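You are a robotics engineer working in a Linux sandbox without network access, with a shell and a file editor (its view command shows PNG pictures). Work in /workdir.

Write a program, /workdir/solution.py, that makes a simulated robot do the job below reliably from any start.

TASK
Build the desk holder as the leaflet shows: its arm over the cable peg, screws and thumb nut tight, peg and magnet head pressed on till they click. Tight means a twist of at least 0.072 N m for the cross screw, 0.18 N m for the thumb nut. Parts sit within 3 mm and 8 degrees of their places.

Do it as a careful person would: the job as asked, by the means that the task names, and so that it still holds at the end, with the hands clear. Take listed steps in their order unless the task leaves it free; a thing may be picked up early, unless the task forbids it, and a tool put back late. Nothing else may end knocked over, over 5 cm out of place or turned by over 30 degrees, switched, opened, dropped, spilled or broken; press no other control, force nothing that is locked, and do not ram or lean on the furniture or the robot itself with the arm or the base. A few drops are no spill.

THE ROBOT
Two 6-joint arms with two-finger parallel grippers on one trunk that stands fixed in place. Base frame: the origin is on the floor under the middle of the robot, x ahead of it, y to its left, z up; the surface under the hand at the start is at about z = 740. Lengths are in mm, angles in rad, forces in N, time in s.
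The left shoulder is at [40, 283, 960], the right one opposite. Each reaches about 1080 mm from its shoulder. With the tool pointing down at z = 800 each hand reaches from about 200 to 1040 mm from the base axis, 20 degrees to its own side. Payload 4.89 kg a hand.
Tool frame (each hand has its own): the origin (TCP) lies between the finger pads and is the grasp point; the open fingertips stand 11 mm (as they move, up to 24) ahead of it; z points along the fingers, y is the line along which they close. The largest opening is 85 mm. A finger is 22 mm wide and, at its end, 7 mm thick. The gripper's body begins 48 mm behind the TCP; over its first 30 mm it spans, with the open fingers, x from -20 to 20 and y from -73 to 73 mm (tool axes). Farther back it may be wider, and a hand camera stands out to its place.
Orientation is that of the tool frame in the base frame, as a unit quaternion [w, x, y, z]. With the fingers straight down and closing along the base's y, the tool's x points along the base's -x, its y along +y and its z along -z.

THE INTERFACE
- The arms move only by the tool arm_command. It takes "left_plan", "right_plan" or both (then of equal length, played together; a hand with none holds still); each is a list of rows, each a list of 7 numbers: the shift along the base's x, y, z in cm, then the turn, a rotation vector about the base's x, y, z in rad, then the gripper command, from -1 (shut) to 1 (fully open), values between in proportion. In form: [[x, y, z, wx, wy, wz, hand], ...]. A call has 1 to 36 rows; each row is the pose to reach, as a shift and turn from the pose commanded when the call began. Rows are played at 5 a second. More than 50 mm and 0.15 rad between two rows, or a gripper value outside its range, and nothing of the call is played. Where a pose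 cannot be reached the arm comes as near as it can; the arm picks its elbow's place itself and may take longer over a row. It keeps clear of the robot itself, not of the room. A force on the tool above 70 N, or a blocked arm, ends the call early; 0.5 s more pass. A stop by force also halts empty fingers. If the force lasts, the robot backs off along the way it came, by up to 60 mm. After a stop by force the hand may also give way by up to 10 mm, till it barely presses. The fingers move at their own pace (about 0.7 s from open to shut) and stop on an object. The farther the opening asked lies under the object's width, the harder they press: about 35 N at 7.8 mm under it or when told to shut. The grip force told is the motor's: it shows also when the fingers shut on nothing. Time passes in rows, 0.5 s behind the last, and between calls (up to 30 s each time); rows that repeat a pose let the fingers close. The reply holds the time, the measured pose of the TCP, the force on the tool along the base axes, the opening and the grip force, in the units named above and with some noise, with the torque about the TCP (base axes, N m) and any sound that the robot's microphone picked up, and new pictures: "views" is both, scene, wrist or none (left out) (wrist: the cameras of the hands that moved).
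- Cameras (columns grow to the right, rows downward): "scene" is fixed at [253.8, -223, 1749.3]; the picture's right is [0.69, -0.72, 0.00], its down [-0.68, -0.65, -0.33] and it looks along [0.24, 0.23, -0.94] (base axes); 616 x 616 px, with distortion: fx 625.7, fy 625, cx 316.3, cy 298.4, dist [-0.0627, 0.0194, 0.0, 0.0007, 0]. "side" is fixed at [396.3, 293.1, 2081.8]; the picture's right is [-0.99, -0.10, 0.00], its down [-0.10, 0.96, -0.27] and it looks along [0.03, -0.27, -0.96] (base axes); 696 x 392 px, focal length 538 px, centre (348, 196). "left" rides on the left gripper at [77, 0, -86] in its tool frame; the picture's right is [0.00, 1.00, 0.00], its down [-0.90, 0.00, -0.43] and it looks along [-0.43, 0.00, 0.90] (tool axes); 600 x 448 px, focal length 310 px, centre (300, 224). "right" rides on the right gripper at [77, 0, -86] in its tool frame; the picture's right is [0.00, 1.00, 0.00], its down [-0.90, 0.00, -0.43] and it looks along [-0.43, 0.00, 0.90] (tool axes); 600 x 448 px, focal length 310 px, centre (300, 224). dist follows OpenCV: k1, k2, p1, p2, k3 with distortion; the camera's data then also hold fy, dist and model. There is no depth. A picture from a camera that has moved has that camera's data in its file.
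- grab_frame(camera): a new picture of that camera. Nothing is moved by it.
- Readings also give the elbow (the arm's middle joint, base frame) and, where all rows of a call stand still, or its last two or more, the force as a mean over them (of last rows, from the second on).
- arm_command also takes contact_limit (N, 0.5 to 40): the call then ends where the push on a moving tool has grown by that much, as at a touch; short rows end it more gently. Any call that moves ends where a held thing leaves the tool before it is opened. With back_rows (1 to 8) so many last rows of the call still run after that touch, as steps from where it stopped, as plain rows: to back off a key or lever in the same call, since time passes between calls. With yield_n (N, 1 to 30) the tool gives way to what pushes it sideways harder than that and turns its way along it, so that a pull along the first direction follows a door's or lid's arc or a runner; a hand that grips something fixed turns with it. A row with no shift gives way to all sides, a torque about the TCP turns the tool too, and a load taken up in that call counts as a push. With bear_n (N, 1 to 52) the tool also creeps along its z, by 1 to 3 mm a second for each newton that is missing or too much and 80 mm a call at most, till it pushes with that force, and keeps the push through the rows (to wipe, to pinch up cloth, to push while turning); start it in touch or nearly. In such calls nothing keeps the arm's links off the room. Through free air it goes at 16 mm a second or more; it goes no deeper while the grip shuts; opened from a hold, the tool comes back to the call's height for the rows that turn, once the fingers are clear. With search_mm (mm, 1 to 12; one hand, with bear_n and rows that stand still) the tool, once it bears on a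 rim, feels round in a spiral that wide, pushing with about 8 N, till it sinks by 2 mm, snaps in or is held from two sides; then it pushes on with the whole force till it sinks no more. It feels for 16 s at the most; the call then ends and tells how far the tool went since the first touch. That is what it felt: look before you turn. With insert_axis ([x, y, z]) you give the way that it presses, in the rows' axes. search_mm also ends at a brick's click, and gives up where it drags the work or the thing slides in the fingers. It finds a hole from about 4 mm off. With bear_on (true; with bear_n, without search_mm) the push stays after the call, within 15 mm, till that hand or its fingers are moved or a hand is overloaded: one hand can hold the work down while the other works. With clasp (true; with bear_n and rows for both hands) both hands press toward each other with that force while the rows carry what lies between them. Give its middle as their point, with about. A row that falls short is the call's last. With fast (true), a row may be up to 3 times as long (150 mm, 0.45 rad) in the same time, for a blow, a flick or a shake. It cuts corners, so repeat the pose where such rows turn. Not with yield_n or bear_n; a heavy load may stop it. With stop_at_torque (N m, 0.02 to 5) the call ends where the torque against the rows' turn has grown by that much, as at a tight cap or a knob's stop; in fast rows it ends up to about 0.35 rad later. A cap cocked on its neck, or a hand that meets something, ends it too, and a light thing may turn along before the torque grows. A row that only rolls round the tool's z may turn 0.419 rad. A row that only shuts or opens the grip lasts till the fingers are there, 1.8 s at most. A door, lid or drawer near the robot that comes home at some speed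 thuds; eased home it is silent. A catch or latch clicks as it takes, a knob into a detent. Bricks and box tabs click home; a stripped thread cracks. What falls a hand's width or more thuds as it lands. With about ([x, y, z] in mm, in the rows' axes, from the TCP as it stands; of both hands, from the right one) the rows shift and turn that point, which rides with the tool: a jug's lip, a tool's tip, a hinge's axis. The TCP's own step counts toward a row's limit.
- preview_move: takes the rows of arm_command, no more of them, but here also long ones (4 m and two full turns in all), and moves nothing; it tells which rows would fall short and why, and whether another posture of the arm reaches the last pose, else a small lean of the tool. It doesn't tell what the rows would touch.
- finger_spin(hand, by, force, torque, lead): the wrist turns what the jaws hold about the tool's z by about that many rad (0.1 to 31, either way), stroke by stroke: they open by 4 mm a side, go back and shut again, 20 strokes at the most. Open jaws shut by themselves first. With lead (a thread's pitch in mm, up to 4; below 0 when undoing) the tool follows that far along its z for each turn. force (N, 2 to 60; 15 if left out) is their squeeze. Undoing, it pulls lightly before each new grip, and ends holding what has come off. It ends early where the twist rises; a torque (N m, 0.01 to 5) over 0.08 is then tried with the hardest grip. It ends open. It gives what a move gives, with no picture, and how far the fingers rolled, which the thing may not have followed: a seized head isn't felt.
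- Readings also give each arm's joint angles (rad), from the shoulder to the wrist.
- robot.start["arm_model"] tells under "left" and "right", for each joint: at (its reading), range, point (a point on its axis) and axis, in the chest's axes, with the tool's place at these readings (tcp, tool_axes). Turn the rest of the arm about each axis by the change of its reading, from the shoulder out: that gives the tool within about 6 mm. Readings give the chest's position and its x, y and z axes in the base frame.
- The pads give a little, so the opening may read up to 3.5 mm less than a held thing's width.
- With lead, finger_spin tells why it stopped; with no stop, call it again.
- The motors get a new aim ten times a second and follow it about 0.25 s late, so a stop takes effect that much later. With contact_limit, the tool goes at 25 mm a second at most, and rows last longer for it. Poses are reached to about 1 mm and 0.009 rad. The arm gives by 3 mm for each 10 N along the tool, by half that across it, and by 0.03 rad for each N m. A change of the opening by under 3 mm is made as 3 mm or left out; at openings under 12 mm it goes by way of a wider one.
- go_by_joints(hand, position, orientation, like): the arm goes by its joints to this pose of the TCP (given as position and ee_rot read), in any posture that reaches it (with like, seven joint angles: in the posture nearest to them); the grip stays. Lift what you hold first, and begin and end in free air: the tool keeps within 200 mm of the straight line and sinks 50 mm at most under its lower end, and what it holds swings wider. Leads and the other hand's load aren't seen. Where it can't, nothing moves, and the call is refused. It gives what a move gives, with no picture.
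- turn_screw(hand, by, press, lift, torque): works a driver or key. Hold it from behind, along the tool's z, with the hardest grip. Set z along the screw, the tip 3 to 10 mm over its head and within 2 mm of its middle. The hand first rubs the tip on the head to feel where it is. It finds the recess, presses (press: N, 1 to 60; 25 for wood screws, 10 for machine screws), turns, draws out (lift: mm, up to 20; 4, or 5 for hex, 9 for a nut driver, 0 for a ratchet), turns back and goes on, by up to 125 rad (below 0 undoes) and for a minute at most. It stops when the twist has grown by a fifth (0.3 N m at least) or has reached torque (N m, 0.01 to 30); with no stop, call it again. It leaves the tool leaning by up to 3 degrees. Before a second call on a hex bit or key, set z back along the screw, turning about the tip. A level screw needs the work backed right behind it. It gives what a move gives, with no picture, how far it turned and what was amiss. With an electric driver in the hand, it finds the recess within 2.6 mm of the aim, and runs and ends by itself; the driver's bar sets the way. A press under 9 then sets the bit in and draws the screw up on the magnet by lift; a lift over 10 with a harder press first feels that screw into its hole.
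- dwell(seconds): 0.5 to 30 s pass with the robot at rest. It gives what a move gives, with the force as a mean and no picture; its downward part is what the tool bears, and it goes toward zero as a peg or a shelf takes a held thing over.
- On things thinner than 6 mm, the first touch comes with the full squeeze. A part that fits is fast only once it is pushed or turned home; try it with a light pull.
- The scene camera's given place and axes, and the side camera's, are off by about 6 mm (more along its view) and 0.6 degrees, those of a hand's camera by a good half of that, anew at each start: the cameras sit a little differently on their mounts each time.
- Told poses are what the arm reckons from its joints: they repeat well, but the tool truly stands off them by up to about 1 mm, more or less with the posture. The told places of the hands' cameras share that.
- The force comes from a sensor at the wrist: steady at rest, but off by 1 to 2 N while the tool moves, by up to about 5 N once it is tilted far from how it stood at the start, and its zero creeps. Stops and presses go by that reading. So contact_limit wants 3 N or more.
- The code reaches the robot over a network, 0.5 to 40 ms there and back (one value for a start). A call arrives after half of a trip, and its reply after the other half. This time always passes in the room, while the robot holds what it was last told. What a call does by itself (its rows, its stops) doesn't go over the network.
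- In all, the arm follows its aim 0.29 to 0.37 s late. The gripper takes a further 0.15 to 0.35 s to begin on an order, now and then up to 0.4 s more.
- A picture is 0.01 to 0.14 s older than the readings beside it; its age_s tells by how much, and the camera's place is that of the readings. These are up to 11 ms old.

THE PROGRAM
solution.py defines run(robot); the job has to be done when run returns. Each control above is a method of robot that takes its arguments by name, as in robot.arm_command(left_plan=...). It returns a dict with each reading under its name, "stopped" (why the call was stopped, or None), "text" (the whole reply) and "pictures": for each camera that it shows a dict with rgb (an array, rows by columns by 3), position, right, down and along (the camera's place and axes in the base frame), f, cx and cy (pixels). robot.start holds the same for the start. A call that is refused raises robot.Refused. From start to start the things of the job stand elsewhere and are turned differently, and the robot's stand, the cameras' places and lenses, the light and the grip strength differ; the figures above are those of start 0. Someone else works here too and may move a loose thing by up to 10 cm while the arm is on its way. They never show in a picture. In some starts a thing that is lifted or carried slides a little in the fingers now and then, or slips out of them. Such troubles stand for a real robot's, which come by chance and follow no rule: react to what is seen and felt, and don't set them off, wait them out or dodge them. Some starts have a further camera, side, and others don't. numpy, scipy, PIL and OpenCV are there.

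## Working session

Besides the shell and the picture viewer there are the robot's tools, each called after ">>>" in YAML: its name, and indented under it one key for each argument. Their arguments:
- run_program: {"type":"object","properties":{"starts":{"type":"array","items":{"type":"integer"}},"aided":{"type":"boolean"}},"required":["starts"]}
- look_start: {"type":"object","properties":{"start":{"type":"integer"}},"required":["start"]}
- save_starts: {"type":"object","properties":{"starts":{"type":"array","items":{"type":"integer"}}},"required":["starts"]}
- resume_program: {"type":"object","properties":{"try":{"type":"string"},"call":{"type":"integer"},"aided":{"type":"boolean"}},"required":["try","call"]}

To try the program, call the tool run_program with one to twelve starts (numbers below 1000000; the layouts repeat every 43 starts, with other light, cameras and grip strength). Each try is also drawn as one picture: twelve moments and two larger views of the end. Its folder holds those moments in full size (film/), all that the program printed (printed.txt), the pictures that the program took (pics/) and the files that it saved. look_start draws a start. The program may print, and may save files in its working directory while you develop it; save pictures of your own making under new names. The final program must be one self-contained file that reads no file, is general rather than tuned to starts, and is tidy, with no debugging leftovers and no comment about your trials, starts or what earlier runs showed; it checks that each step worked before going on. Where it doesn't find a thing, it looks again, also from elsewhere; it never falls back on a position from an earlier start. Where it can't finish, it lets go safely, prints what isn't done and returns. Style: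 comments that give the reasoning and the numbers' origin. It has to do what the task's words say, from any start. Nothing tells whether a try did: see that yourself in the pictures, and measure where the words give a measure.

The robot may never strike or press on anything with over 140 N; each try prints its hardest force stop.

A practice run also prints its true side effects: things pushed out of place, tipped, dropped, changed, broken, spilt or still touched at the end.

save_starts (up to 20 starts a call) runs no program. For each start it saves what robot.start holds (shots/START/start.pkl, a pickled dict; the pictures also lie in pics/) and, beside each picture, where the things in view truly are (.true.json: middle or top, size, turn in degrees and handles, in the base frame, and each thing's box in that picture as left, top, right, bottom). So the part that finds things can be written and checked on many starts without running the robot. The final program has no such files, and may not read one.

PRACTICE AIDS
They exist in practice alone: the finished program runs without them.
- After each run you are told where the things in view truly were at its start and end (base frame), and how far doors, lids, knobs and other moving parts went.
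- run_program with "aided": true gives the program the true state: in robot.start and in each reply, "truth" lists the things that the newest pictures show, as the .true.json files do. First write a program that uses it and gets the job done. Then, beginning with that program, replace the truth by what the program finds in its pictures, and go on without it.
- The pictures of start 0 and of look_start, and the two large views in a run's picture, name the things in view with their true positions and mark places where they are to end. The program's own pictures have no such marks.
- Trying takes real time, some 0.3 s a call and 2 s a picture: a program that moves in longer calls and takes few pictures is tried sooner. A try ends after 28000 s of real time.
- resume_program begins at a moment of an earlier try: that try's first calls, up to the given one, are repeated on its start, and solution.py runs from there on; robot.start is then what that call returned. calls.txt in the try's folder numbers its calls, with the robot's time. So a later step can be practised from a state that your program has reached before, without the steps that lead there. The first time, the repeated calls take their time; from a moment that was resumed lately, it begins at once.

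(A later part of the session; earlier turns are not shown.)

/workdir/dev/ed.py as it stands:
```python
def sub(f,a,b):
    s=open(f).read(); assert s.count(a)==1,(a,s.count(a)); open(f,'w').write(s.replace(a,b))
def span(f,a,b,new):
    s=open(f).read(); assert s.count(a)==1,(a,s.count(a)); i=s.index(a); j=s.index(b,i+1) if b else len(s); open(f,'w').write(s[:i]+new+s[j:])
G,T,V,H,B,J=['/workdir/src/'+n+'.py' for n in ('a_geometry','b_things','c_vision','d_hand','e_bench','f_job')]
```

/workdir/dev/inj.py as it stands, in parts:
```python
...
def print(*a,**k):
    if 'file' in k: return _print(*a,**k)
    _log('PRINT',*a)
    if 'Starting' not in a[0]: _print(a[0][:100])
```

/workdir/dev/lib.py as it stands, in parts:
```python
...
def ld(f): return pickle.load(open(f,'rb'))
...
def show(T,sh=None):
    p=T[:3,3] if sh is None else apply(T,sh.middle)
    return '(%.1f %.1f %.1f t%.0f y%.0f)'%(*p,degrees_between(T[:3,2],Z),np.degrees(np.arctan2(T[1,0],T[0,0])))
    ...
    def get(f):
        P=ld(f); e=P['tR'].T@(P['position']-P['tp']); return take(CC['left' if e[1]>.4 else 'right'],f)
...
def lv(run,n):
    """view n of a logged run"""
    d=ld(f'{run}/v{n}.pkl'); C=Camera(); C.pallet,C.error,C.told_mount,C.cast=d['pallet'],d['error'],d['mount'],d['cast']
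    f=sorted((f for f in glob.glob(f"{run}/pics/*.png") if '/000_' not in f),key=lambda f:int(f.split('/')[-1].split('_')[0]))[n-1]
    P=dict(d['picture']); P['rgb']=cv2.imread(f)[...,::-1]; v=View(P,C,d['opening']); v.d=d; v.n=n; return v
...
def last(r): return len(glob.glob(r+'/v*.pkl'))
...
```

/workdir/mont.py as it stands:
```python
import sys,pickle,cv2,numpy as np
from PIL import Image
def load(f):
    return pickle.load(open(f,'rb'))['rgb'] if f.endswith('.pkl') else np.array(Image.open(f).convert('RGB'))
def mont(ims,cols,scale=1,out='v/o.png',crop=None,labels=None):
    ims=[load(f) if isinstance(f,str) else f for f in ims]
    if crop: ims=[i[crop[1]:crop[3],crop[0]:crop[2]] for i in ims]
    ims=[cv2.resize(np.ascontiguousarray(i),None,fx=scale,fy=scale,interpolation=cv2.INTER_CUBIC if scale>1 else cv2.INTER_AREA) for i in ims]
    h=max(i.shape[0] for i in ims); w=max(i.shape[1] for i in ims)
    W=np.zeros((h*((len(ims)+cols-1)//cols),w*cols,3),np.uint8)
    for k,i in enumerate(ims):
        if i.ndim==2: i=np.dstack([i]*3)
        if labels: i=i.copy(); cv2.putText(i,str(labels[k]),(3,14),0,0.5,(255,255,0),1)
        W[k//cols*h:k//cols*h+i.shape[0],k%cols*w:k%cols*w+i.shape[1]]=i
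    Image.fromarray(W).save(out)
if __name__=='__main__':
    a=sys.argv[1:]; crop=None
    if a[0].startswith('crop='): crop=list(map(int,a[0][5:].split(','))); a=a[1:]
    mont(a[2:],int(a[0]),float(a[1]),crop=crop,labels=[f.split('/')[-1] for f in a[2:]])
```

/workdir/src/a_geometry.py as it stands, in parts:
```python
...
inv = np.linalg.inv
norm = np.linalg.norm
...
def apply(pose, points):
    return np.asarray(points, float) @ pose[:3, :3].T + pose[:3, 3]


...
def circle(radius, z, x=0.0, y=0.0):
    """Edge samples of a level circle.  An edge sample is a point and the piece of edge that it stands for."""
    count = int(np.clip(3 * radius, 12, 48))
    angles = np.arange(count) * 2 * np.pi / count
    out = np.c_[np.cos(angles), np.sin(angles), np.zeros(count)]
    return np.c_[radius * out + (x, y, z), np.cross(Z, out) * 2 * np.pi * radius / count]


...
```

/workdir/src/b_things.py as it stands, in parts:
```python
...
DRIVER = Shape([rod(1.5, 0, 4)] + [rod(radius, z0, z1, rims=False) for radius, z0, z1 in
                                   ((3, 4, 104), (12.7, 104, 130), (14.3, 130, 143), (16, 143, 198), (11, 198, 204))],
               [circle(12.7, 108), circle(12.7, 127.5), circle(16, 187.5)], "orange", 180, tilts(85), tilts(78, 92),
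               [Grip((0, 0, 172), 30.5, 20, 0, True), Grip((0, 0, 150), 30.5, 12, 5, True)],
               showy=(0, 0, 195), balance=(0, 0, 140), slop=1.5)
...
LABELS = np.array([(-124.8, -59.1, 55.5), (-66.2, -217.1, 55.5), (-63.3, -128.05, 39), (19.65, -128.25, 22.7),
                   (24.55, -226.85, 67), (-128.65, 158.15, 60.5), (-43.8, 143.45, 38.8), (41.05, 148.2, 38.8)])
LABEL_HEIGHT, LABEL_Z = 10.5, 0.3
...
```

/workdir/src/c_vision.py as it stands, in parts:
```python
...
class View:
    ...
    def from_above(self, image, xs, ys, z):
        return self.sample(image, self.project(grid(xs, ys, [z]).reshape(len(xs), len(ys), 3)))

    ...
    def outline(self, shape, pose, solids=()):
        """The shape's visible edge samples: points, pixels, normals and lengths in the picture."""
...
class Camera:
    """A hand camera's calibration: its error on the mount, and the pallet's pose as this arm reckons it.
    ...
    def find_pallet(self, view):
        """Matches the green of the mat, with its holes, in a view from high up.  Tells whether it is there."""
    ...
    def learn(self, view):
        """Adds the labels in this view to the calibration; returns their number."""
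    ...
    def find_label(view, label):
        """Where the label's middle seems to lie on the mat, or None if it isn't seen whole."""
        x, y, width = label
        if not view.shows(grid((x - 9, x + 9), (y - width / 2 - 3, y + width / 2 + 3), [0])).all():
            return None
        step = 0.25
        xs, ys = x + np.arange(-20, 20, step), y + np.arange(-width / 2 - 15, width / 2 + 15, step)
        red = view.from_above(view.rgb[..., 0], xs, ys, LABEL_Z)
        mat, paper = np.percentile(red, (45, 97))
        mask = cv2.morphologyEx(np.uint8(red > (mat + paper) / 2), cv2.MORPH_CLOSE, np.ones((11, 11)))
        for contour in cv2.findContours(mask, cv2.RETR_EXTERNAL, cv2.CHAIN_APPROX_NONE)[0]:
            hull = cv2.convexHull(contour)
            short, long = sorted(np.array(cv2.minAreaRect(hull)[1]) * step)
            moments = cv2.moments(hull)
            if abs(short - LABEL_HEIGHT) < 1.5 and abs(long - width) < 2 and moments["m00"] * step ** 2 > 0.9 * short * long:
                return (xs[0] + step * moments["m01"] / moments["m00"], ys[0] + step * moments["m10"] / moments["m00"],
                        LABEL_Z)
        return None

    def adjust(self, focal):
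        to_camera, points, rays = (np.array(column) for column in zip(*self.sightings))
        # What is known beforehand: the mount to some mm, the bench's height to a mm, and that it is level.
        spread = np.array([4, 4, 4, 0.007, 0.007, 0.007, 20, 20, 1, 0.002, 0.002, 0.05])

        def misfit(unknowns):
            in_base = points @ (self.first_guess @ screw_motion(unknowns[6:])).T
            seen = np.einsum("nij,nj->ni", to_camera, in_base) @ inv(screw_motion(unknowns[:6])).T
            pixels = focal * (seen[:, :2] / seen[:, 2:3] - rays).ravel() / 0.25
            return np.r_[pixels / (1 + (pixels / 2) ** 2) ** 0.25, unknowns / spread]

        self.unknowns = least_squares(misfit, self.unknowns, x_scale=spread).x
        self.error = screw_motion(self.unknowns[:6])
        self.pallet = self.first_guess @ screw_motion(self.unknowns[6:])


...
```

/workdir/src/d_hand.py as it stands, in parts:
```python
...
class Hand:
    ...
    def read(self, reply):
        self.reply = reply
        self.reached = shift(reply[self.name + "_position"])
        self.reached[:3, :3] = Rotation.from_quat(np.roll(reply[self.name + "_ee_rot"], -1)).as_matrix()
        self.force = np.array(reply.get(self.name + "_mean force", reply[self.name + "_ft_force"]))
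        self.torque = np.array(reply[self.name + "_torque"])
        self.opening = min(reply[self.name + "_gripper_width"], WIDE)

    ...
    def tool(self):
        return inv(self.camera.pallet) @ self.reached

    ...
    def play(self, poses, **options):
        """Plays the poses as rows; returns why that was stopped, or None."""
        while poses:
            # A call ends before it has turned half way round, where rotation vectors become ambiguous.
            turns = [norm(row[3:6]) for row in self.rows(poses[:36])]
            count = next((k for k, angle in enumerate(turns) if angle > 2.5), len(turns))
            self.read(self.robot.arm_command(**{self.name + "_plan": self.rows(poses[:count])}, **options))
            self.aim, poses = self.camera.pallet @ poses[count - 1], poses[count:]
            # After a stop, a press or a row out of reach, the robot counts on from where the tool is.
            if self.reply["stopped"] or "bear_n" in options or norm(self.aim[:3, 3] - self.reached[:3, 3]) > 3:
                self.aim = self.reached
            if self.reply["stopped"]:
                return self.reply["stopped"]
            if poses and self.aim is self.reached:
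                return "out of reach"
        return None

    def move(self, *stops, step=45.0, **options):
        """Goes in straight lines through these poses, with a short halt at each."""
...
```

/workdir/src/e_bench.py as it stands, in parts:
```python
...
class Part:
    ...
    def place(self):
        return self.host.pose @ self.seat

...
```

View /workdir/v/o.png

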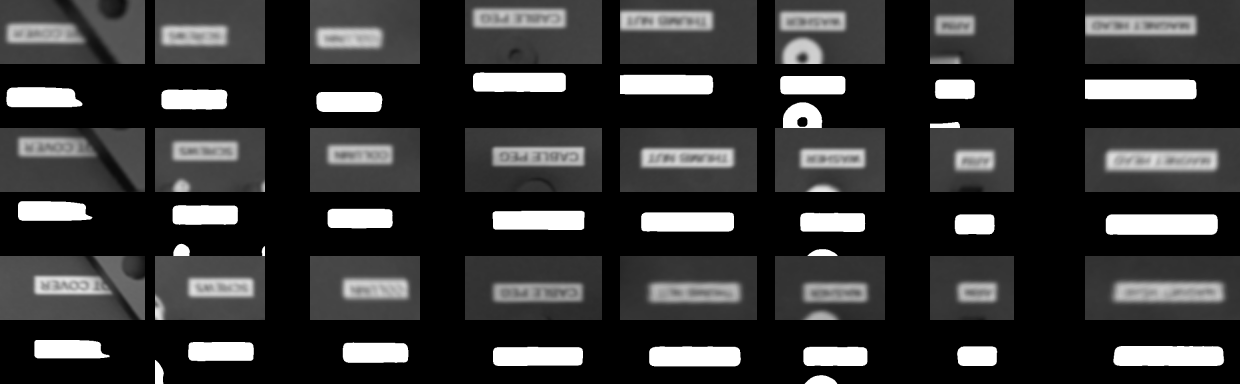

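```bash
cd /workdir && python3 - <<'E'
exec(open('/workdir/dev/ed.py').read())
span(V,"        step = 0.25\n        xs, ys = x + np.arange(-20","        return None\n\n    def adjust",'''        step = 0.25
        xs, ys = x + np.arange(-28, 28, step), y + np.arange(-width / 2 - 23, width / 2 + 23, step)
        red = view.from_above(view.rgb[..., 0], xs, ys, LABEL_Z)
        mat, paper = np.percentile(red, (45, 98.7))
        mask = cv2.morphologyEx(np.uint8(red > (mat + paper) / 2), cv2.MORPH_CLOSE, np.ones((11, 11)))
        for contour in cv2.findContours(mask, cv2.RETR_EXTERNAL, cv2.CHAIN_APPROX_NONE)[0]:
            hull = np.float32(cv2.convexHull(contour) * step)
            short, long = sorted(cv2.minAreaRect(hull)[1])
            area, sum_x, sum_y = map(cv2.moments(hull).get, ("m00", "m01", "m10"))
            blur = short - LABEL_HEIGHT     # blur makes a label longer by as much as it makes it wider
            if -1.5 < blur < 3 and abs(long - blur - width) < 1 + 0.02 * width and area > 0.9 * short * long:
                return xs[0] + sum_x / area, ys[0] + sum_y / area, LABEL_Z
''')
sub(V,'''        # What is known beforehand: the mount to some mm, the bench's height to a mm, and that it is level.
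        spread = np.array([4, 4, 4,''','''        # What is known beforehand: the mount to some mm, the bench's height to a mm, and that it is level.
        spread = np.array([4, 4, 8,''')
E
cat > dev/cal.py <<'E'
exec(open('/workdir/dev/lib.py').read())
from multiprocessing import Pool
def one(r):
    out=[]; fg=None
    N=last(r); D=[ld(f'{r}/v{n}.pkl') for n in range(1,N+1)]
    for h in ('right','left'):
        ns=[n+1 for n,d in enumerate(D) if d['hand']==h]
        if not ns: continue
        C=Camera(); 
        for k,n in enumerate(ns[:5 if h=='right' else 4]):
            v=lv(r,n); C.told_mount=v.camera.told_mount; v.camera=C
            if k==0:
                if h=='right': v.place(); C.find_pallet(v); fg=C.first_guess
                else: C.pallet=C.first_guess=fg
            C.learn(v)
        to_camera, points, rays = (np.array(c) for c in zip(*C.sightings))
        seen=np.einsum("nij,nj->ni", to_camera, points@C.pallet.T)@inv(C.error).T
        res=310*norm(seen[:,:2]/seen[:,2:3]-rays,axis=1)
        d=D[ns[-1]-1]
        out.append('%s %-5s n%2d res %.2f max %.2f err %s pal %s  dpal %s derr %s'%(r[5:],h,len(res),np.median(res),res.max(),C.unknowns[:3].round(1),C.pallet[:3,3].round(1),(C.pallet-d['pallet'])[:3,3].round(1),(C.error-d['error'])[:3,3].round(1)))
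    return out
if __name__=='__main__':
    for o in Pool(6).map(one,sorted(sum((glob.glob(a) for a in sys.argv[1:]),[]))): print('\n'.join(o))
E
nproc; python3 dev/cal.py 'runs/028_*' 'runs/020_*'
```

```text
2
020_start10 right n31 res 0.13 max 1.16 err [ 1.  -3.4  4.2] pal [435.4  69.6 751.2]  dpal [ 0.1  0.  -0.3] derr [0.  0.2 0.4]
020_start10 left  n23 res 0.14 max 1.12 err [-0.6 -1.8 -2.6] pal [435.3  69.7 751.7]  dpal [ 0.2 -0.1  0.1] derr [-0.4 -1.  -0.3]
020_start16 right n27 res 0.16 max 0.49 err [3.5 2.7 3.8] pal [435.  -30.4 751.4]  dpal [ 0.2 -0.4 -0.1] derr [ 0.7 -0.   0.4]
020_start16 left  n24 res 0.08 max 0.26 err [-3.  -1.   3.1] pal [435.3 -30.4 752.2]  dpal [ 0.1 -0.5 -0.1] derr [-0.1  0.5  0.1]
020_start17 right n28 res 0.08 max 0.16 err [ 0.1 -1.4  0.7] pal [484.9  19.8 752. ]  dpal [ 0.1 -0.3 -0. ] derr [-0.5 -0.1  0.1]
020_start18 right n30 res 0.16 max 0.44 err [-0.8  0.5 -3.1] pal [534.5  20.5 751.6]  dpal [-0.   0.2 -0.2] derr [0.2 0.8 0.1]
020_start18 left  n21 res 0.10 max 0.28 err [-1.6  1.3  3.7] pal [534.8  21.  752.2]  dpal [-0.1  0.3  0.3] derr [ 0.   0.5 -0.8]
020_start21 right n28 res 0.11 max 0.22 err [4.3 1.  0.4] pal [484.8 -30.  751.6]  dpal [-0.3 -0.   0.1] derr [0.3 1.1 0.1]
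020_start21 left  n24 res 0.09 max 0.24 err [-0.6  0.7 -6.4] pal [484.4 -30.5 750.9]  dpal [-0.1  0.  -0.2] derr [ 0.4 -0.1  0.2]
020_start22 right n32 res 0.16 max 0.46 err [ 0.2 -0.9 -3.6] pal [484.7 120.1 751.4]  dpal [-0.   0.3 -0.3] derr [ 0.4  0.1 -0. ]
020_start22 left  n24 res 0.08 max 0.19 err [-0.9 -0.8  3.7] pal [484.9 119.8 751.6]  dpal [ 0.  -0.1 -0.4] derr [-0.5  0.6  0.4]
020_start3 right n33 res 0.17 max 0.60 err [ 1.5 -2.3 -4.4] pal [535.5 -29.6 752.2]  dpal [-0.  -0.   0.3] derr [ 0.4 -1.  -0.5]
020_start3 left  n24 res 0.11 max 0.24 err [-2.6  0.5  5.1] pal [534.9 -30.1 751.8]  dpal [ 0.  -0.2  0.1] derr [ 0.1 -0.5 -0.2]
020_start35 right n25 res 0.14 max 15.71 err [ 0.8 -1.8 -4.9] pal [434.3  70.5 751.8]  dpal [-0.1  0.1  0.2] derr [ 0.9  0.4 -0.3]
020_start35 left  n18 res 0.08 max 0.20 err [-1.7  2.4  2.9] pal [434.9  69.8 751.4]  dpal [ 0.  -0.3 -0. ] derr [ 0.1 -0.3 -0.2]
020_start36 right n26 res 0.17 max 15.45 err [-0.9  0.7 -0.9] pal [384.  119.9 751.7]  dpal [-0.2  0.1 -0.2] derr [-0.2 -1.6 -0. ]
020_start36 left  n19 res 0.11 max 0.38 err [-2.2  1.   1.6] pal [384.7 119.6 752.1]  dpal [-0.  -0.1 -0.1] derr [-0.1  0.7  0.1]
020_start4 right n33 res 0.15 max 0.37 err [ 0.7 -4.9 -5.5] pal [534.9 -30.  752. ]  dpal [0.  0.3 0.4] derr [ 0.2  0.3 -0.4]
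020_start7 right n33 res 0.17 max 0.64 err [ 0.6 -2.5 -4.6] pal [584.7 -30.1 751.1]  dpal [ 0.1  0.1 -0.1] derr [ 0.2  0.5 -0.2]
020_start7 left  n24 res 0.12 max 0.51 err [-3.   1.1  1.6] pal [585.1 -29.9 752. ]  dpal [ 0.  -0.2  0.3] derr [ 0.2  0.8 -0.3]
020_start9 right n30 res 0.14 max 0.58 err [ 0.5 -1.5  1. ] pal [385.3  20.8 751. ]  dpal [ 0.2  0.2 -0.8] derr [0.5 0.2 0.8]
020_start9 left  n22 res 0.11 max 0.75 err [-3.  -2.5 -0.3] pal [385.3  20.3 751.4]  dpal [-0.3 -0.  -0.6] derr [-0.9  0.3  0.3]
028_start11 right n32 res 0.11 max 0.22 err [1.3 0.9 1.1] pal [484.8  69.1 752.3]  dpal [ 0.  -0.4  0.2] derr [-0.5  0.8 -0.2]
028_start11 left  n24 res 0.09 max 0.24 err [-5.3 -0.3 -3.1] pal [484.4  69.9 751.8]  dpal [-0.1  0.3  0.2] derr [ 0.2  0.6 -0.1]
028_start12 right n24 res 0.07 max 0.14 err [-0.9  1.4  2.8] pal [434.4 -79.8 751.8]  dpal [-0.1  0.1 -0.1] derr [-0.1  0.1 -0.3]
028_start12 left  n21 res 0.12 max 0.26 err [-4.  -1.1  4.9] pal [434.4 -79.2 751.4]  dpal [-0.1  0.2 -0.2] derr [0.3 1.2 0.2]
028_start13 right n28 res 0.10 max 0.37 err [-1.6 -1.4  2.2] pal [535.3 119.6 751.5]  dpal [-0.   0.1 -0.1] derr [ 0.4 -0.4  0.1]
028_start13 left  n21 res 0.07 max 0.24 err [ 0.7  1.5 10.9] pal [535.1 119.3 751.6]  dpal [ 2.9 -0.3 -0.2] derr [0.5 0.3 1.3]
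028_start14 right n28 res 0.14 max 0.31 err [ 2.2  1.1 -1. ] pal [534.4 -79.8 751.6]  dpal [-0.   0.2 -0. ] derr [ 0.5  0.3 -0.2]
028_start14 left  n21 res 0.09 max 0.19 err [ 1.1 -0.8 -2.6] pal [534.8 -80.5 751.6]  dpal [-0.1 -0.3 -0. ] derr [-0.6  0.6 -0.1]
028_start15 right n28 res 0.20 max 0.40 err [ 0.9 -2.9  3.9] pal [535.6 -79.3 752.1]  dpal [ 0.2 -0.   0.3] derr [-0.1 -1.4 -0.8]
028_start15 left  n21 res 0.14 max 0.27 err [-2.3  1.3 11.8] pal [535.4 -79.1 751.7]  dpal [ 0.2  0.2 -0.1] derr [-0.4  0.1  0.1]
028_start17 right n28 res 0.07 max 0.23 err [ 0.3 -0.9  0.8] pal [484.9  19.7 752. ]  dpal [-0.  -0.1  0.1] derr [ 0.2  0.4 -0. ]
028_start17 left  n24 res 0.12 max 0.27 err [-4.3 -5.4 -2.5] pal [484.8  20.2 751.6]  dpal [-0.1  0.2  0. ] derr [-0.   0.2 -0.1]
028_start25 right n33 res 0.12 max 0.26 err [ 0.6 -1.4 -2.5] pal [435.7  20.  751.5]  dpal [ 0.3 -0.1 -0.2] derr [0.2 0.5 0.1]
028_start36 right n26 res 0.12 max 0.35 err [-0.8  2.  -0.7] pal [384.1 119.9 751.8]  dpal [-0.2  0.   0.2] derr [-0.1 -0.1 -0.2]
028_start36 left  n19 res 0.10 max 0.25 err [-2.5  0.2  1.7] pal [384.6 119.7 751.9]  dpal [-0.2  0.  -0.3] derr [-0.5  0.2  0.1]
028_start5 right n33 res 0.10 max 0.33 err [ 0.2  2.3 -6.4] pal [485.   69.1 752.3]  dpal [ 0.1 -0.1  0.5] derr [-0.3  0.5 -0.4]
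028_start5 left  n24 res 0.11 max 0.36 err [-3.9 -2.7  1. ] pal [485.   69.  751.6]  dpal [ 0.1 -0.1 -0.3] derr [-0.1  0.9  0.3]
028_start6 right n33 res 0.14 max 0.49 err [-0.2 -0.6 -6.6] pal [584.4  20.5 752.4]  dpal [-0.3  0.2  0.3] derr [ 0.8 -0.4 -0.4]
028_start6 left  n24 res 0.12 max 0.35 err [0.4 3.  1.1] pal [584.4  19.2 751.4]  dpal [-0.1 -0.3 -0.5] derr [-0.2  1.5  0.6]
```

```bash
cd /workdir && cat > /tmp/lab2.py <<'E'
exec(open('/workdir/dev/lib.py').read())
ims=[]
for r in ('runs/020_start35','runs/020_start36','runs/028_start5','runs/028_start25'):
  c=0
  for n in range(2,last(r)+1):
    view=lv(r,n)
    for label in LABELS:
        p=Camera.find_label(view,label); c+=p is not None
        if p is not None and norm(np.subtract(p[:2],label[:2]))>(1 if n>5 else 8):
            print(r,n,label,np.subtract(p[:2],label[:2])); x,y,width=label; step=.25
            xs, ys = x + np.arange(-28, 28, step), y + np.arange(-width / 2 - 23, width / 2 + 23, step)
            ims.append(np.uint8(view.from_above(view.rgb, xs, ys, LABEL_Z)))
  print(r,c)
if ims: mont(ims[:8],4,0.6)
E
python3 /tmp/lab2.py
```

```text
runs/020_start35 8 [-43.8  143.45  38.8 ] [-5.3  -4.74]
runs/020_start35 8 [ 41.05 148.2   38.8 ] [-5.18 -5.16]
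runs/020_start35 9 [-124.8  -59.1   55.5] [-2.18  3.48]
runs/020_start35 9 [ -66.2 -217.1   55.5] [-1.74  2.58]
runs/020_start35 9 [ -63.3  -128.05   39.  ] [-1.75  3.29]
runs/020_start35 9 [  19.65 -128.25   22.7 ] [-1.45  3.44]
runs/020_start35 9 [-43.8  143.45  38.8 ] [-2.34  4.36]
runs/020_start35 9 [ 41.05 148.2   38.8 ] [-2.03  4.44]
runs/020_start35 16 [-124.8  -59.1   55.5] [ 0.26 -1.1 ]
runs/020_start35 16 [-43.8  143.45  38.8 ] [ 0.34 -1.03]
runs/020_start35 19 [-124.8  -59.1   55.5] [0.49 0.91]
runs/020_start35 19 [ -66.2 -217.1   55.5] [0.76 1.09]
runs/020_start35 53 [ -66.2 -217.1   55.5] [-0.38  1.01]
runs/020_start35 53 [ -63.3  -128.05   39.  ] [-0.25  1.24]
runs/020_start35 70 [ 41.05 148.2   38.8 ] [0.34 1.02]
runs/020_start35 82 [-128.65  158.15   60.5 ] [-0.08  2.  ]
runs/020_start35 200
runs/020_start36 8 [-128.65  158.15   60.5 ] [4.04 0.56]
runs/020_start36 8 [ 41.05 148.2   38.8 ] [ 4.7 -0.4]
runs/020_start36 9 [-124.8  -59.1   55.5] [1.12 1.24]
runs/020_start36 9 [ -66.2 -217.1   55.5] [1.31 0.29]
runs/020_start36 9 [ -63.3  -128.05   39.  ] [1.38 1.15]
runs/020_start36 9 [  19.65 -128.25   22.7 ] [1.42 1.25]
runs/020_start36 9 [  24.55 -226.85   67.  ] [1.72 0.7 ]
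runs/020_start36 9 [-128.65  158.15   60.5 ] [1.13 1.24]
runs/020_start36 9 [ 41.05 148.2   38.8 ] [0.99 1.59]
runs/020_start36 21 [ -66.2 -217.1   55.5] [0.34 1.54]
runs/020_start36 22 [ 41.05 148.2   38.8 ] [ 0.28 -1.06]
runs/020_start36 31 [  24.55 -226.85   67.  ] [ 0.2  -1.13]
runs/020_start36 42 [-128.65  158.15   60.5 ] [ 0.11 -1.01]
runs/020_start36 151
runs/028_start5 8 [-128.65  158.15   60.5 ] [-4.88  5.68]
runs/028_start5 8 [-43.8  143.45  38.8 ] [-4.64  5.75]
runs/028_start5 8 [ 41.05 148.2   38.8 ] [-4.51  5.62]
runs/028_start5 9 [-124.8  -59.1   55.5] [5.74 0.97]
runs/028_start5 9 [ -66.2 -217.1   55.5] [5.25 0.62]
runs/028_start5 9 [ -63.3  -128.05   39.  ] [5.53 0.94]
runs/028_start5 9 [  19.65 -128.25   22.7 ] [5.64 0.76]
runs/028_start5 9 [  24.55 -226.85   67.  ] [5.63 0.68]
runs/028_start5 9 [-128.65  158.15   60.5 ] [5.89 1.27]
runs/028_start5 9 [-43.8  143.45  38.8 ] [5.76 0.92]
runs/028_start5 9 [ 41.05 148.2   38.8 ] [5.92 0.96]
runs/028_start5 12 [  19.65 -128.25   22.7 ] [ 0.74 -1.21]
runs/028_start5 12 [-43.8  143.45  38.8 ] [ 0.73 -0.79]
runs/028_start5 12 [ 41.05 148.2   38.8 ] [ 0.88 -0.68]
runs/028_start5 29 [ 41.05 148.2   38.8 ] [0.09 1.09]
runs/028_start5 58 [-128.65  158.15   60.5 ] [-0.16 -2.03]
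runs/028_start5 59 [-128.65  158.15   60.5 ] [0.62 0.94]
runs/028_start5 67 [ 41.05 148.2   38.8 ] [-0.98  0.28]
runs/028_start5 74 [-128.65  158.15   60.5 ] [ 0.11 -1.12]
runs/028_start5 74 [-43.8  143.45  38.8 ] [-0.16 -1.43]
runs/028_start5 78 [-43.8  143.45  38.8 ] [-0.2  -1.25]
runs/028_start5 78 [ 41.05 148.2   38.8 ] [-0.71 -1.48]
runs/028_start5 263
runs/028_start25 6 [-43.8  143.45  38.8 ] [ 0.82 -0.84]
runs/028_start25 6 [ 41.05 148.2   38.8 ] [ 0.53 -0.94]
runs/028_start25 29 [ -66.2 -217.1   55.5] [0.02 1.03]
runs/028_start25 61 [  24.55 -226.85   67.  ] [ 0.27 -1.04]
runs/028_start25 66 [ 41.05 148.2   38.8 ] [ 0.17 -0.99]
runs/028_start25 68 [-128.65  158.15   60.5 ] [ 0.69 -1.83]
runs/028_start25 78 [-128.65  158.15   60.5 ] [ 0.9  -1.89]
runs/028_start25 78 [-43.8  143.45  38.8 ] [ 0.48 -2.15]
runs/028_start25 80 [ -66.2 -217.1   55.5] [-0.27 -1.17]
runs/028_start25 82 [-128.65  158.15   60.5 ] [ 0.85 -1.5 ]
runs/028_start25 82 [-43.8  143.45  38.8 ] [ 0.45 -1.37]
runs/028_start25 87 [  19.65 -128.25   22.7 ] [ 0.35 -1.13]
runs/028_start25 224
```

```bash
cd /workdir && cat > /tmp/lab3.py <<'E'
exec(open('/workdir/dev/lib.py').read())
ims=[]
for r in ('runs/020_start35','runs/020_start36'):
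  C=Camera()
  for n in range(1,6):
    view=v=lv(r,n); C.told_mount=v.camera.told_mount; v.camera=C; v.place()
    if n==1: C.find_pallet(v); v.place(); print(show(C.pallet))
    for label in LABELS:
        p=Camera.find_label(view,label)
        if p is not None and norm(np.subtract(p[:2],label[:2]))>8:
            print(r,n,label,np.subtract(p[:2],label[:2])); x,y,width=label; step=.25
            xs, ys = x + np.arange(-28, 28, step), y + np.arange(-width / 2 - 23, width / 2 + 23, step)
            ims.append(np.uint8(view.from_above(view.rgb, xs, ys, LABEL_Z)))
    C.learn(v)
if ims: mont(ims[:8],4,0.8)
E
python3 /tmp/lab3.py
```

```text
(439.5 71.3 752.0 t0 y0)
runs/020_start35 1 [  19.65 -128.25   22.7 ] [22.86 -2.66]
(379.6 120.8 752.0 t0 y0)
runs/020_start36 1 [  19.65 -128.25   22.7 ] [23.11 -1.03]
```

View /workdir/v/o.png

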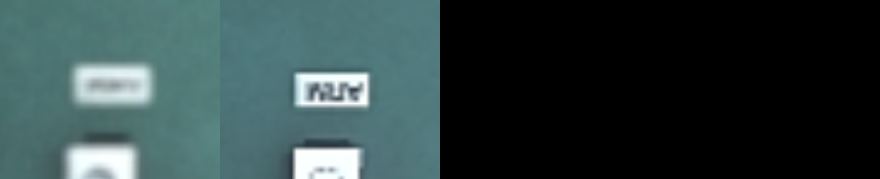

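```bash
cd /workdir && python3 - <<'E'
exec(open('/workdir/dev/ed.py').read())
sub(V,'''                return xs[0] + sum_x / area, ys[0] + sum_y / area, LABEL_Z
''','''                middle = np.array([xs[0] + sum_x / area, ys[0] + sum_y / area, LABEL_Z])
                if norm(middle[:2] - (x, y)) < 20:      # farther out it may be a larger thing, cut off
                    return middle
''')
E
python3 dev/cal.py 'runs/020_start3[56]' 'runs/028_start13'; ./lg 028 14 "=====.*tighten" 70 190 "track|check_hold"
```

```text
020_start35 right n25 res 0.13 max 0.31 err [ 1.  -1.9 -4.9] pal [434.3  70.5 751.8]  dpal [-0.1  0.1  0.1] derr [ 1.1  0.3 -0.2]
020_start35 left  n18 res 0.08 max 0.20 err [-1.7  2.4  2.9] pal [434.9  69.8 751.4]  dpal [ 0.  -0.3 -0. ] derr [ 0.1 -0.3 -0.2]
020_start36 right n26 res 0.19 max 0.55 err [-1.   0.5 -1. ] pal [384.  119.9 751.8]  dpal [-0.2  0.1 -0.1] derr [-0.3 -1.7 -0.1]
020_start36 left  n19 res 0.11 max 0.38 err [-2.2  1.   1.6] pal [384.7 119.6 752.1]  dpal [-0.  -0.1 -0.1] derr [-0.1  0.7  0.1]
028_start13 right n28 res 0.10 max 0.37 err [-1.6 -1.4  2.2] pal [535.3 119.6 751.5]  dpal [-0.   0.1 -0.1] derr [ 0.4 -0.4  0.1]
028_start13 left  n21 res 0.07 max 0.24 err [ 0.7  1.5 10.9] pal [535.1 119.3 751.6]  dpal [ 2.9 -0.3 -0.2] derr [0.5 0.3 1.3]
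  358 ===== tightening the screws #293 cpu 66
  365 inspect [screwdriver] -> mid(18.4 255.0 102.0 t0.6 y0.0) s0.79 v51 true(18 259 103 t87)
  365 plan [screwdriver] left pick[18 255 176 lean 0 -1 spin 0] put[66 30 198 lean 0 0 spin -0] open44 grip(0, 0, 172)/20 final=1 v51
  384 pick [screwdriver] v52 (19.5 254.8 0.0 t0.6 y0.2) w29.3
  387    #316 {} p [561.0, -59.0, 987.8] F [-0.6, 0.1, -0.4] T 0.01 w 38.4 ['heard: thud']
  390 INJECT screwdriver [26 21 296 lean -0 -0 spin -0]
  397 inspect [screwdriver] v54 true(36 -16 25 t1)
  397 candidates [screwdriver] -> [fit(66.5 80.7 8.7 t85.0 y-106.6) s0.49 m264 fit(72.7 98.5 10.8 t85.0 y-107.3) s0.34 m118] v54
  425 inspect [screwdriver] -> mid(37.0 -16.3 19.7 t85.0 y-106.9) s0.54 v56 true(36 -16 25 t1)
  425 plan [screwdriver] left pick[14 -92 41 lean 29 -9 spin 73] put[34 255 182 lean 0 55 spin -0] open44 grip(0, 0, 172)/20 final=0 v56
  444 pick [screwdriver] v57 (64.9 78.2 10.8 t85.0 y-106.5) w33.6
  461 lower [] -> 74.66 
  478    #359 {'bear_n': 9, 'search_mm': 4, ax} p [570.6, 173.8, 1007.5] F [-0.7, -2.9, 9.2] T -0.49 w 32.9 ['the left tool went since the first touch: [1.5, -0.4, -0.8]']
  481 lower [] -> 74.08 
  494 lower [] -> 73.98 
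  510    #373 {'bear_n': 9, 'search_mm': 4, ax} p [569.2, 173.6, 1007.5] F [-0.8, -4.3, 6.4] T -0.57 w 31.9 ['the left tool went since the first touch: [0.6, -0.8, -0.2]']
  513 lower [] -> 73.85 
  525 lower [] -> 73.75 
  542    #387 {'bear_n': 9, 'search_mm': 4, ax} p [569.4, 174.7, 1007.3] F [-1.9, -3.9, 6.0] T -0.54 w 31.9 ['the left tool went since the first touch: [0.9, -0.6, -0.1]']
  545 lower [] -> 73.51 
  545 !! set_down Retry the screwdriver would not go in v60 
  559 lower [] -> 73.75 
  576    #403 {'bear_n': 9, 'search_mm': 4, ax} p [570.1, 173.3, 1007.2] F [-0.5, -3.3, 6.8] T -0.58 w 31.9 ['the left tool went since the first touch: [0.9, -1.3, -0.1]']
  579 lower [] -> 73.55 
  592 lower [] -> 73.51 
  609    #417 {'bear_n': 9, 'search_mm': 4, ax} p [568.7, 175.2, 1007.1] F [0.1, -3.9, 5.6] T -0.58 w 31.9 ['the left tool went since the first touch: [0.9, -0.3, -0.1]']
  612 lower [] -> 73.31 
  624 lower [] -> 73.58 
  641    #431 {'bear_n': 9, 'search_mm': 4, ax} p [567.6, 174.8, 1007.3] F [-1.5, -3.5, 6.0] T -0.57 w 31.9 ['the left tool went since the first touch: [0.0, -0.8, -0.1]']
  644 lower [] -> 73.31 
  644 !! set_down Retry the screwdriver would not go in v63 
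  658 lower [] -> 73.54 
  675    #447 {'bear_n': 9, 'search_mm': 4, ax} p [569.2, 174.8, 1007.3] F [-1.5, -3.0, 5.8] T -0.53 w 31.9 ['the left tool went since the first touch: [0.5, -0.5, -0.1]']
  678 lower [] -> 73.40 
  690 lower [] -> 73.50 
  707    #461 {'bear_n': 9, 'search_mm': 4, ax} p [568.9, 175.4, 1007.1] F [-0.5, -3.4, 6.6] T -0.51 w 31.9 ['the left tool went since the first touch: [1.1, 0.2, -0.1]']
  710 lower [] -> 73.39 
  722 lower [] -> 73.49 
  739    #475 {'bear_n': 9, 'search_mm': 4, ax} p [568.6, 173.2, 1007.1] F [-1.1, -3.6, 6.1] T -0.52 w 31.9 ['the left tool went since the first touch: [0.4, -0.6, -0.1]']
  742 lower [] -> 73.31 
  742 !! set_down Retry the screwdriver would not go in v66 
  756 lower [] -> 73.31 
  773    #491 {'bear_n': 9, 'search_mm': 4, ax} p [569.6, 175.0, 1007.1] F [-0.4, -2.9, 8.3] T -0.5 w 31.9 ['the left tool went since the first touch: [0.6, -0.4, 0.0]']
  776 lower [] -> 73.28 
  805    #505 {'bear_n': 9, 'search_mm': 4, ax} p [569.3, 176.1, 1007.0] F [-1.4, -3.7, 9.7] T -0.54 w 31.9 ['the left tool went since the first touch: [1.2, 0.1, -0.1]']
  808 lower [] -> 73.28 
  821 lower [] -> 73.38 
  838    #519 {'bear_n': 9, 'search_mm': 4, ax} p [567.8, 174.8, 1007.0] F [-0.8, -3.8, 6.1] T -0.61 w 31.9 ['the left tool went since the first touch: [0.4, -0.7, -0.1]']
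  840 lower [] -> 73.17 
  840 !! set_down Retry the screwdriver would not go in v69 
  854 lower [] -> 72.98 
  871    #535 {'bear_n': 9, 'search_mm': 4, ax} p [568.0, 175.8, 1006.9] F [-0.8, -5.6, 5.4] T -0.65 w 31.9 ['the left tool went since the first touch: [0.1, 1.4, -0.1]']
  874 lower [] -> 73.10 
  887 lower [] -> 72.82 
  904    #549 {'bear_n': 9, 'search_mm': 4, ax} p [568.5, 175.3, 1006.9] F [0.2, -4.7, 5.7] T -0.6 w 31.9 ['the left tool went since the first touch: [0.0, 0.8, 0.0]']
  906 lower [] -> 73.11 
  919 lower [] -> 73.04 
  936    #563 {'bear_n': 9, 'search_mm': 4, ax} p [570.1, 174.1, 1006.8] F [-1.9, -4.1, 8.8] T -0.59 w 31.9 ['the left tool went since the first touch: [1.0, -0.7, -0.1]']
  939 lower [] -> 73.11 
  939 !! set_down Retry the screwdriver would not go in v72 
  953 lower [] -> 73.01 
  970    #579 {'bear_n': 9, 'search_mm': 4, ax} p [570.6, 174.3, 1006.8] F [-1.9, -3.1, 5.1] T -0.49 w 31.9 ['the left tool went since the first touch: [1.1, -0.4, -0.1]']
  973 lower [] -> 73.23 
  986 lower [] -> 72.85 
 1003    #593 {'bear_n': 9, 'search_mm': 4, ax} p [568.2, 176.4, 1006.8] F [-1.1, -5.3, 9.4] T -0.64 w 31.9 ['the left tool went since the first touch: [0.0, 1.2, 0.0]']
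 1006 lower [] -> 72.85 
 1018 lower [] -> 73.05 
 1035    #607 {'bear_n': 9, 'search_mm': 4, ax} p [569.9, 173.7, 1006.6] F [-1.1, -3.5, 5.9] T -0.62 w 31.9 ['the left tool went since the first touch: [1.1, -0.8, -0.1]']
 1038 lower [] -> 72.92 
 1038 !! set_down Retry the screwdriver would not go in v75 
```

```bash
cd /workdir && cat dev/inj.py; grep PRINT runs/028_start14/log.txt | cut -c1-160
```

```text
_rng=np.random.default_rng(int(_time.time()*1e6)%999999); _done=set()
_tv=Bench.travel
def _tv2(self,target):
    p=self.load
    if p is None or p in _done or p.name not in _INJ: return _tv(self,target)
    _done.add(p); hand=self.hand
    def play(poses,**o):
        del hand.play
        k=int(_rng.integers(0,max(len(poses)-2,1)))
        if k>24:
            if (r:=hand.play(poses[:k-8])): return r
            poses=poses[k-8:]; k=8
        poses=(poses+poses[-1:]*6)[:k+6]; rows=hand.rows(poses)
        for r in rows[k:]: r[6]=2*(self.grasp.grip.width+8)/WIDE-1
        hand.read(hand.robot.arm_command(**{hand.name+'_plan':rows})); hand.aim=hand.reached
        if p.shape in (COLUMN,DRIVER): hand.move(raised(hand.tool,60))
        hand.set_jaw(0); _log('INJECT',p.name,_att(hand.tool)); return 'injected'
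    hand.play=play
    return _tv(self,target)
Bench.travel=_tv2
_st=Job.steps
def _drv(self):
    self.fetch(self.driver); self.aim_driver()
    self.grasp.goal, self.grasp.final = self.driver.home, False
    self.set_down()
def _st2(self):
    global _INJ
    s=_st(self)
    if type(_MODE) is list:
        _INJ=[p.name for p in self.parts]*any(abs(t['centre'][0]-x)<1.5 for t in self.hand.robot.start['truth'] if t['name']=='flanged column' for x in _MODE); return s
    if _MODE=='A': _INJ=['cable peg','column','screw','screwdriver']; return s[:5]+[('driver',lambda:_drv(self))]
    _INJ=['foot cover','arm','washer','thumb nut','magnet head']; return s[:3]+s[6:]
Job.steps=_st2
def print(*a,**k):
    if 'file' in k: return _print(*a,**k)
    _log('PRINT',*a)
    if 'Starting' not in a[0]: _print(a[0][:100])
   99 PRINT Starting over with pressing in the cable peg: injected
  201 PRINT Starting over with setting the column in its pocket: injected
  302 PRINT Starting over with setting the first screw in: injected
  351 PRINT Starting over with setting the second screw in: injected
  390 PRINT Starting over with tightening the screws: injected
  545 PRINT Starting over with tightening the screws: the screwdriver would not go in
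  644 PRINT Starting over with tightening the screws: the screwdriver would not go in
  742 PRINT Starting over with tightening the screws: the screwdriver would not go in
  840 PRINT Starting over with tightening the screws: the screwdriver would not go in
  939 PRINT Starting over with tightening the screws: the screwdriver would not go in
 1038 PRINT Starting over with tightening the screws: the screwdriver would not go in
 1136 PRINT Starting over with tightening the screws: the screwdriver would not go in
 1235 PRINT Starting over with tightening the screws: the screwdriver would not go in
 1333 PRINT Starting over with tightening the screws: the screwdriver would not go in
 1333 PRINT Stopped at tightening the screws: it failed each time.  Not done: tightening the screws, sliding the foot cover on, setting the arm on, setting the 
 1432 PRINT Starting over with taking the hand away: the screwdriver would not go in
 1531 PRINT Starting over with taking the hand away: the screwdriver would not go in
 1628 PRINT Starting over with taking the hand away: the screwdriver would not go in
 1727 PRINT Starting over with taking the hand away: the screwdriver would not go in
 1826 PRINT Starting over with taking the hand away: the screwdriver would not go in
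 1924 PRINT Starting over with taking the hand away: the screwdriver would not go in
 2022 PRINT Starting over with taking the hand away: the screwdriver would not go in
 2136 PRINT Starting over with taking the hand away: the screwdriver would not go in
 2260 PRINT Starting over with taking the hand away: the screwdriver would not go in
 2344 PRINT Starting over with taking the hand away: stopped in row 3 (left hand): the force on the tool changed by as much as was asked; the commanded pose now
```

```bash
cd /workdir && grep -E "check_hold v(5[89]|6[0-2])" runs/028_start14/log.txt | cut -c1-200; sed -n 250,440p src/c_vision.py; cat > /tmp/x.py <<'E'
exec(open('/workdir/dev/lib.py').read())
r='runs/028_start14'
ims=[]
for n in (57,58,60,66):
    v=lv(r,n); im=v.rgb.astype(np.uint8).copy()
    T=v.tool@v.d['held'] if n>57 else v.d['poses'][4]
    for p in v.outline(DRIVER,T)[1]: cv2.circle(im,tuple(np.rint(p).astype(int).tolist()),0,(255,255,0),-1)
    ims.append(im); print([ (t['centre'],t['tilt'],t['yaw'],t.get('handles')) for t in v.d['truth'] if 'driver' in t['name']], apply(v.camera.pallet@T,DRIVER.middle))
mont(ims,2,1)
E
python3 /tmp/x.py
```

```text
  452 check_hold v58 d [-0.    0.08 -0.01] [ 0.   -0.01  0.  ] fit(19.4 255.5 83.9 t0.1 y179.8) s0.62 m101
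  485 check_hold v59 d [-0.    0.   -0.01] [ 0.01 -0.01  0.02] fit(19.4 254.2 83.5 t0.0 y179.9) s0.64 m107
  516 check_hold v60 d [-0.01 -0.02 -0.01] [-0.   -0.01 -0.  ] fit(20.4 254.3 83.3 t0.4 y179.9) s0.58 m82
  550 check_hold v61 d [-0.01  0.02 -0.01] [-0.01 -0.01 -0.01] fit(19.8 255.2 84.2 t0.2 y180.0) s0.60 m87
  583 check_hold v62 d [-0.01  0.06 -0.01] [-0.01 -0.01 -0.02] fit(20.2 254.0 82.9 t0.5 y179.7) s0.60 m85
    """
    middle = apply(guess, shape.middle)
    frame = shift(middle) if frame is None else frame
    near = [solid for solid in solids
            if any(solid.entry(view.eye, middle[None], norm(shape.size) / 2)[0] < 1 for view in views)]
    basis = np.kron(np.eye(2), frame[:3, :3]) * spread
    change = np.zeros(6)
    for width in np.r_[np.geomspace(reach, 1.5, 6), 1.5, 1.5]:
        motion = basis @ change
        pose = turned_about(frame[:3, 3], motion) @ guess
        normal_matrix, pull = np.eye(6), -change
        matched = total = 0.0
        for view in views:
            points, pixels, normals, lengths = view.outline(shape, pose, near)
            if not len(points):
                continue
            blur = max(1, shape.slop * view.focal / norm(middle - view.eye))
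            offsets, quality = view.nearest_edges(pixels, normals, width * blur)
            slopes = np.stack([((view.project(points + 0.1 * axis) - pixels) * normals).sum(1) / 0.1
                               for axis in np.eye(3)], 1)
            jacobian = np.c_[slopes, np.cross(points - frame[:3, 3] - motion[:3], slopes)] @ basis
            weights = quality * np.minimum(lengths, 6) / (blur ** 2 + (2.5 * offsets / width) ** 2) / 3
            normal_matrix = normal_matrix + jacobian.T @ (jacobian * weights[:, None])
            pull = pull + jacobian.T @ (weights * offsets)
            matched += (lengths * quality * np.exp(-(offsets / blur / 1.2) ** 2)).sum()
            total += lengths.sum()
        change = change + np.linalg.solve(normal_matrix, pull)
    # A quarter of any outline meets some edge by chance.
    return Fit(pose, matched / (total + 10), matched - 0.25 * total, total)


def ground_height(solids, points):
    """The height of whatever a part could lie on at these places."""
    above = np.c_[points[:, :2], np.full(len(points), 30.0)]
    fall = np.min([solid.entry(above, above - 50 * Z) for solid in solids], axis=0)
    return np.maximum(30 - 50 * np.maximum(fall, 0), TABLE_Z)


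def likely_spots(shape, views, things, count=5):
    """The likeliest places for a part: patches of its colour that the known things don't account for.

    On the nest, which is grey like most of the parts, edges count instead; the views are to be muted.
    """
    step = 3
    xs, ys = np.arange(-200, 330, step), np.arange(-390, 480, step)
    points = grid(xs, ys, [0])
    ground = ground_height(FLOORS + NEST, points)
    points[:, 2] = ground + (4 if shape.colour == "light" else 10)
    is_grey = shape.colour in ("light", "dark")
    votes, seen = np.zeros(len(points)), np.zeros(len(points))
    for view in views:
        shown, beyond = view.shows(points), view.eye + (points - view.eye) * 1.2
        shown[shown] = ~hidden(things + RESTS + (PRINT + RIM) * is_grey, beyond[shown], view.eye, 1.5)
        colour, edges = (view.sample(image, view.project(points).reshape(len(xs), -1, 2)).ravel()
                         for image in (view.colour_map(shape.colour), view.edge_maps.max(0) ** 4))
        votes += shown * np.where(hidden(NEST * is_grey, beyond, view.eye, 1.5), edges, colour)
        seen += shown
    plan = (votes / (seen + 0.5)).reshape(len(xs), -1)
    plan[:, ys < -335] *= 0.35      # the grey floor shows through the bench's clear edge strip
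    # Streaks longer than the part are edges of the bench, the pallet or the leaflet.
    half, wide = int(shape.size.max() + 10) // step, cv2.dilate(plan, np.ones((3, 3)))
    for end in circle(half, 0)[:, :2]:
        streak = cv2.polylines(np.zeros((2 * half + 1,) * 2, np.uint8), np.int32([[half - end, half + end]] + np.array(0.5)), False, 1)
        plan = np.where(cv2.morphologyEx(wide, cv2.MORPH_OPEN, streak) > 0.6 * plan, 0, plan)
    blur = max(np.median(shape.size) / 2.5, 3) / step
    plan = cv2.GaussianBlur(plan, (0, 0), blur) - 0.8 * cv2.GaussianBlur(plan, (0, 0), 3 * blur)
    spots = []
    while len(spots) < count and plan.max() > 0.01:
        spots.append(points[plan.argmax()])
        plan[(norm(points - spots[-1], axis=1) < np.median(shape.size) / 2 + 12).reshape(plan.shape)] = 0
    return spots


def search(shape, spot, views, solids):
    """Tries all the ways the part can lie about this spot; returns the most promising poses."""
    radius = norm(shape.size) / 2
    span = np.linspace(-24, 24, 21) if radius > 41 else np.linspace(-12, 12, 15)
    around = spot + grid(np.linspace(-radius, radius, 9), np.linspace(-radius, radius, 9), [0])
    heights = ground_height(solids, around)
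    offsets = grid(span, span, [z for z in (TABLE_Z, 0, 8, 14) if (np.abs(heights - z) < 2.5).any()] or [0])
    guesses = []
    for rest in [*shape.rests, *shape.leans]:
        period = shape.symmetry if abs(rest[2, 2]) > 0.999 else 360
        tried = []
        for yaw in np.arange(0, max(period, 1), 400 / radius if radius > 41 else 20):
            pose = turn(Z, yaw) @ rest
            pose = shift(*(spot - apply(pose, shape.showy))[:2], -apply(pose, shape.skin)[:, 2].min()) @ pose
            merits = sum(template_merits(view, shape, pose, offsets) for view in views)
            tried.append((merits.max(), shift(offsets[merits.argmax()]) @ pose))
        guesses += sorted(tried, key=lambda guess: -guess[0])[:2 if shape.leans else 8]
    return [pose for _, pose in sorted(guesses, key=lambda guess: -guess[0])[:12]]


def best_fit(shape, guesses, views, solids):
    """The best of these guesses that has the part's colour and neither floats nor sinks into anything."""
    fits = [fit(shape, guess, views, solids) for guess in guesses]
    fits += [settled(shape, pose, views, solids) for pose in guesses + [max(fits, key=Fit.rank).pose]]
    for found in sorted(filter(None, fits), key=Fit.rank, reverse=True):
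        gap = distances(solids, apply(found.pose, shape.skin)).min()
        apart = distances(solids, apply(found.pose, [shape.middle]))[0] > 0
        if abs(gap) < 3 and apart and colour_share(shape, found.pose, views) > 0.15:
            return found
    return None


def settled(shape, pose, views, solids):
    """The fit of the part lying on its support in the rest that is near this pose; None if there is no such rest."""
    ups = [pose[:3, :3] @ (rest @ spin)[2, :3] for rest in shape.rests for spin in shape.spins]
    up, middle = max(ups, key=lambda up: up[2]), apply(pose, shape.middle)
    if degrees_between(up, Z) > 14:
        return None
    pose = raised(shift(middle) @ swing(up, Z) @ shift(-middle) @ pose, 1.5)
    skin = apply(pose, shape.skin)
    feet = skin[skin[:, 2] < skin[:, 2].min() + 0.3]
    found = fit(shape, raised(pose, -distances(solids, feet).min()), views, solids, (3, 3, 0, 0, 0, 0.2))
    # With less freedom it meets fewer edges by chance, and it is the likelier pose.
    return replace(found, merit=found.merit + 0.15 * found.share * found.length)


def fit_about(shape, spot, views, solids, guesses=()):
    """The best fit of a part that lies about this spot in any way, or None."""
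    found = best_fit(shape, [*guesses, *search(shape, spot, views[:3], solids)], views, solids)
    steps = np.diag([1 + norm(shape.size) / 40] * 3 + [0.05 + 4 / norm(shape.size)] * 3)
    for _ in range(2):
        if found and 0.22 < found.share < 0.6:      # the outline may have caught on the wrong edges
            middle = apply(found.pose, shape.middle)
            found = best_fit(shape, [turned_about(middle, step) @ found.pose for step in (0 * steps[0], *steps, *-steps)],
                             views, solids)
    return found


def template_merits(view, shape, pose, offsets):
    """How well the shape's outline meets the view's edges, for each of these shifts of the pose."""
    _, pixels, normals, lengths = view.outline(shape, pose)
    middle = apply(pose, shape.middle)
    moved = pixels[:, None] + (view.project(middle + offsets) - view.project(middle))
    maps = view.edge_maps
    columns, rows = (np.clip(np.rint(moved[..., k]).astype(int), 0, maps.shape[2 - k] - 1) for k in (0, 1))
    directions = np.rint(np.arctan2(normals[:, 1], normals[:, 0]) * 8 / np.pi).astype(int) % 8
    return lengths @ (maps[directions[:, None], rows, columns] - 0.3)


def colour_share(shape, pose, views):
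    points = apply(pose, shape.middle + 0.8 * (shape.skin - shape.middle))
    return np.mean([view.sample(view.colour_map(shape.colour), view.project(points)[None]).mean() for view in views])


def find_tip(view, tip):
    """How far along the tool's x the driver's tip truly is from this point, or None if it doesn't show.

    The shaft mirrors what lies behind it, only darker, so the tip is where a dark stripe ends.
    """
    step, run = 0.25, 16
    offsets = np.arange(-14, 14, step)
    points = tip + grid(offsets, (-6.5, -5.5, -0.7, 0, 0.7, 5.5, 6.5), [0]) @ view.tool[:3, :3].T
    light = np.log(view.sample(view.rgb, view.project(points).reshape(len(offsets), -1, 2)).mean(2) + 4)
    beside = np.minimum(light[:, :2].mean(1), light[:, 5:].mean(1))
    stripe = 1 - np.exp(light[:, 2:5].mean(1) - beside)
    fall = np.correlate(stripe, np.r_[np.ones(run), -np.ones(run)] / run)
    return offsets[fall.argmax() + run] if fall.max() > 0.1 else None


def find_leaflet(views):
    """The leaflet as a solid, from its lower edge: the first wide white band behind the pallet.  Or None."""
    xs, ys = np.arange(120, 340, 2.0), np.arange(-330, 365, 4.0)
    points = grid(xs, ys, [TABLE_Z])
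    seen = np.array([view.shows(points).reshape(len(xs), -1) for view in views])
    light = np.array([view.from_above(view.colour_map("light"), xs, ys, TABLE_Z) for view in views])
    white = (light * seen).sum(0) / (seen.sum(0) + 0.1)
    white = cv2.morphologyEx(white, cv2.MORPH_OPEN, np.ones((4, 1)))
    rise = np.clip((white[3:] - white[:-3]) * seen.any(0)[:-3], 0, 1)
    best = (0,)
    for yaw, x in itertools.product(np.arange(-25, 25, 0.5), range(166, 300, 2)):
        rows = np.rint((x - np.tan(np.radians(yaw)) * ys - xs[0] - 3) / 2).astype(int)
        edge = rise[np.clip(rows, 0, len(rise) - 1), np.arange(len(ys))]
        cover = np.convolve(edge, np.ones(105) / 105, "same")       # 105 steps are its width
        y = ys[cover > cover.max() - 0.02].mean()
        best = max(best, (cover.max(), x - np.tan(np.radians(yaw)) * y, y, yaw))
    return LEAFLET.at(shift(best[1], best[2], TABLE_Z) @ turn(Z, best[3])) if best[0] > 0.3 else None


[([571.0, -96.0, 777.0], 1, 74.0, [[556.0, -150.0, 775.0]])] [571.75 -96.46 771.41]
[([560.0, 176.0, 934.0], 84, 2.0, [[554.0, 175.0, 990.0]])] [554.28 175.35 937.35]
[([560.0, 173.0, 934.0], 84, -15.0, [[554.0, 175.0, 990.0]])] [554.86 174.91 936.72]
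[([561.0, 174.0, 934.0], 83, -6.0, [[554.0, 175.0, 990.0]])] [554.77 175.25 936.29]
```

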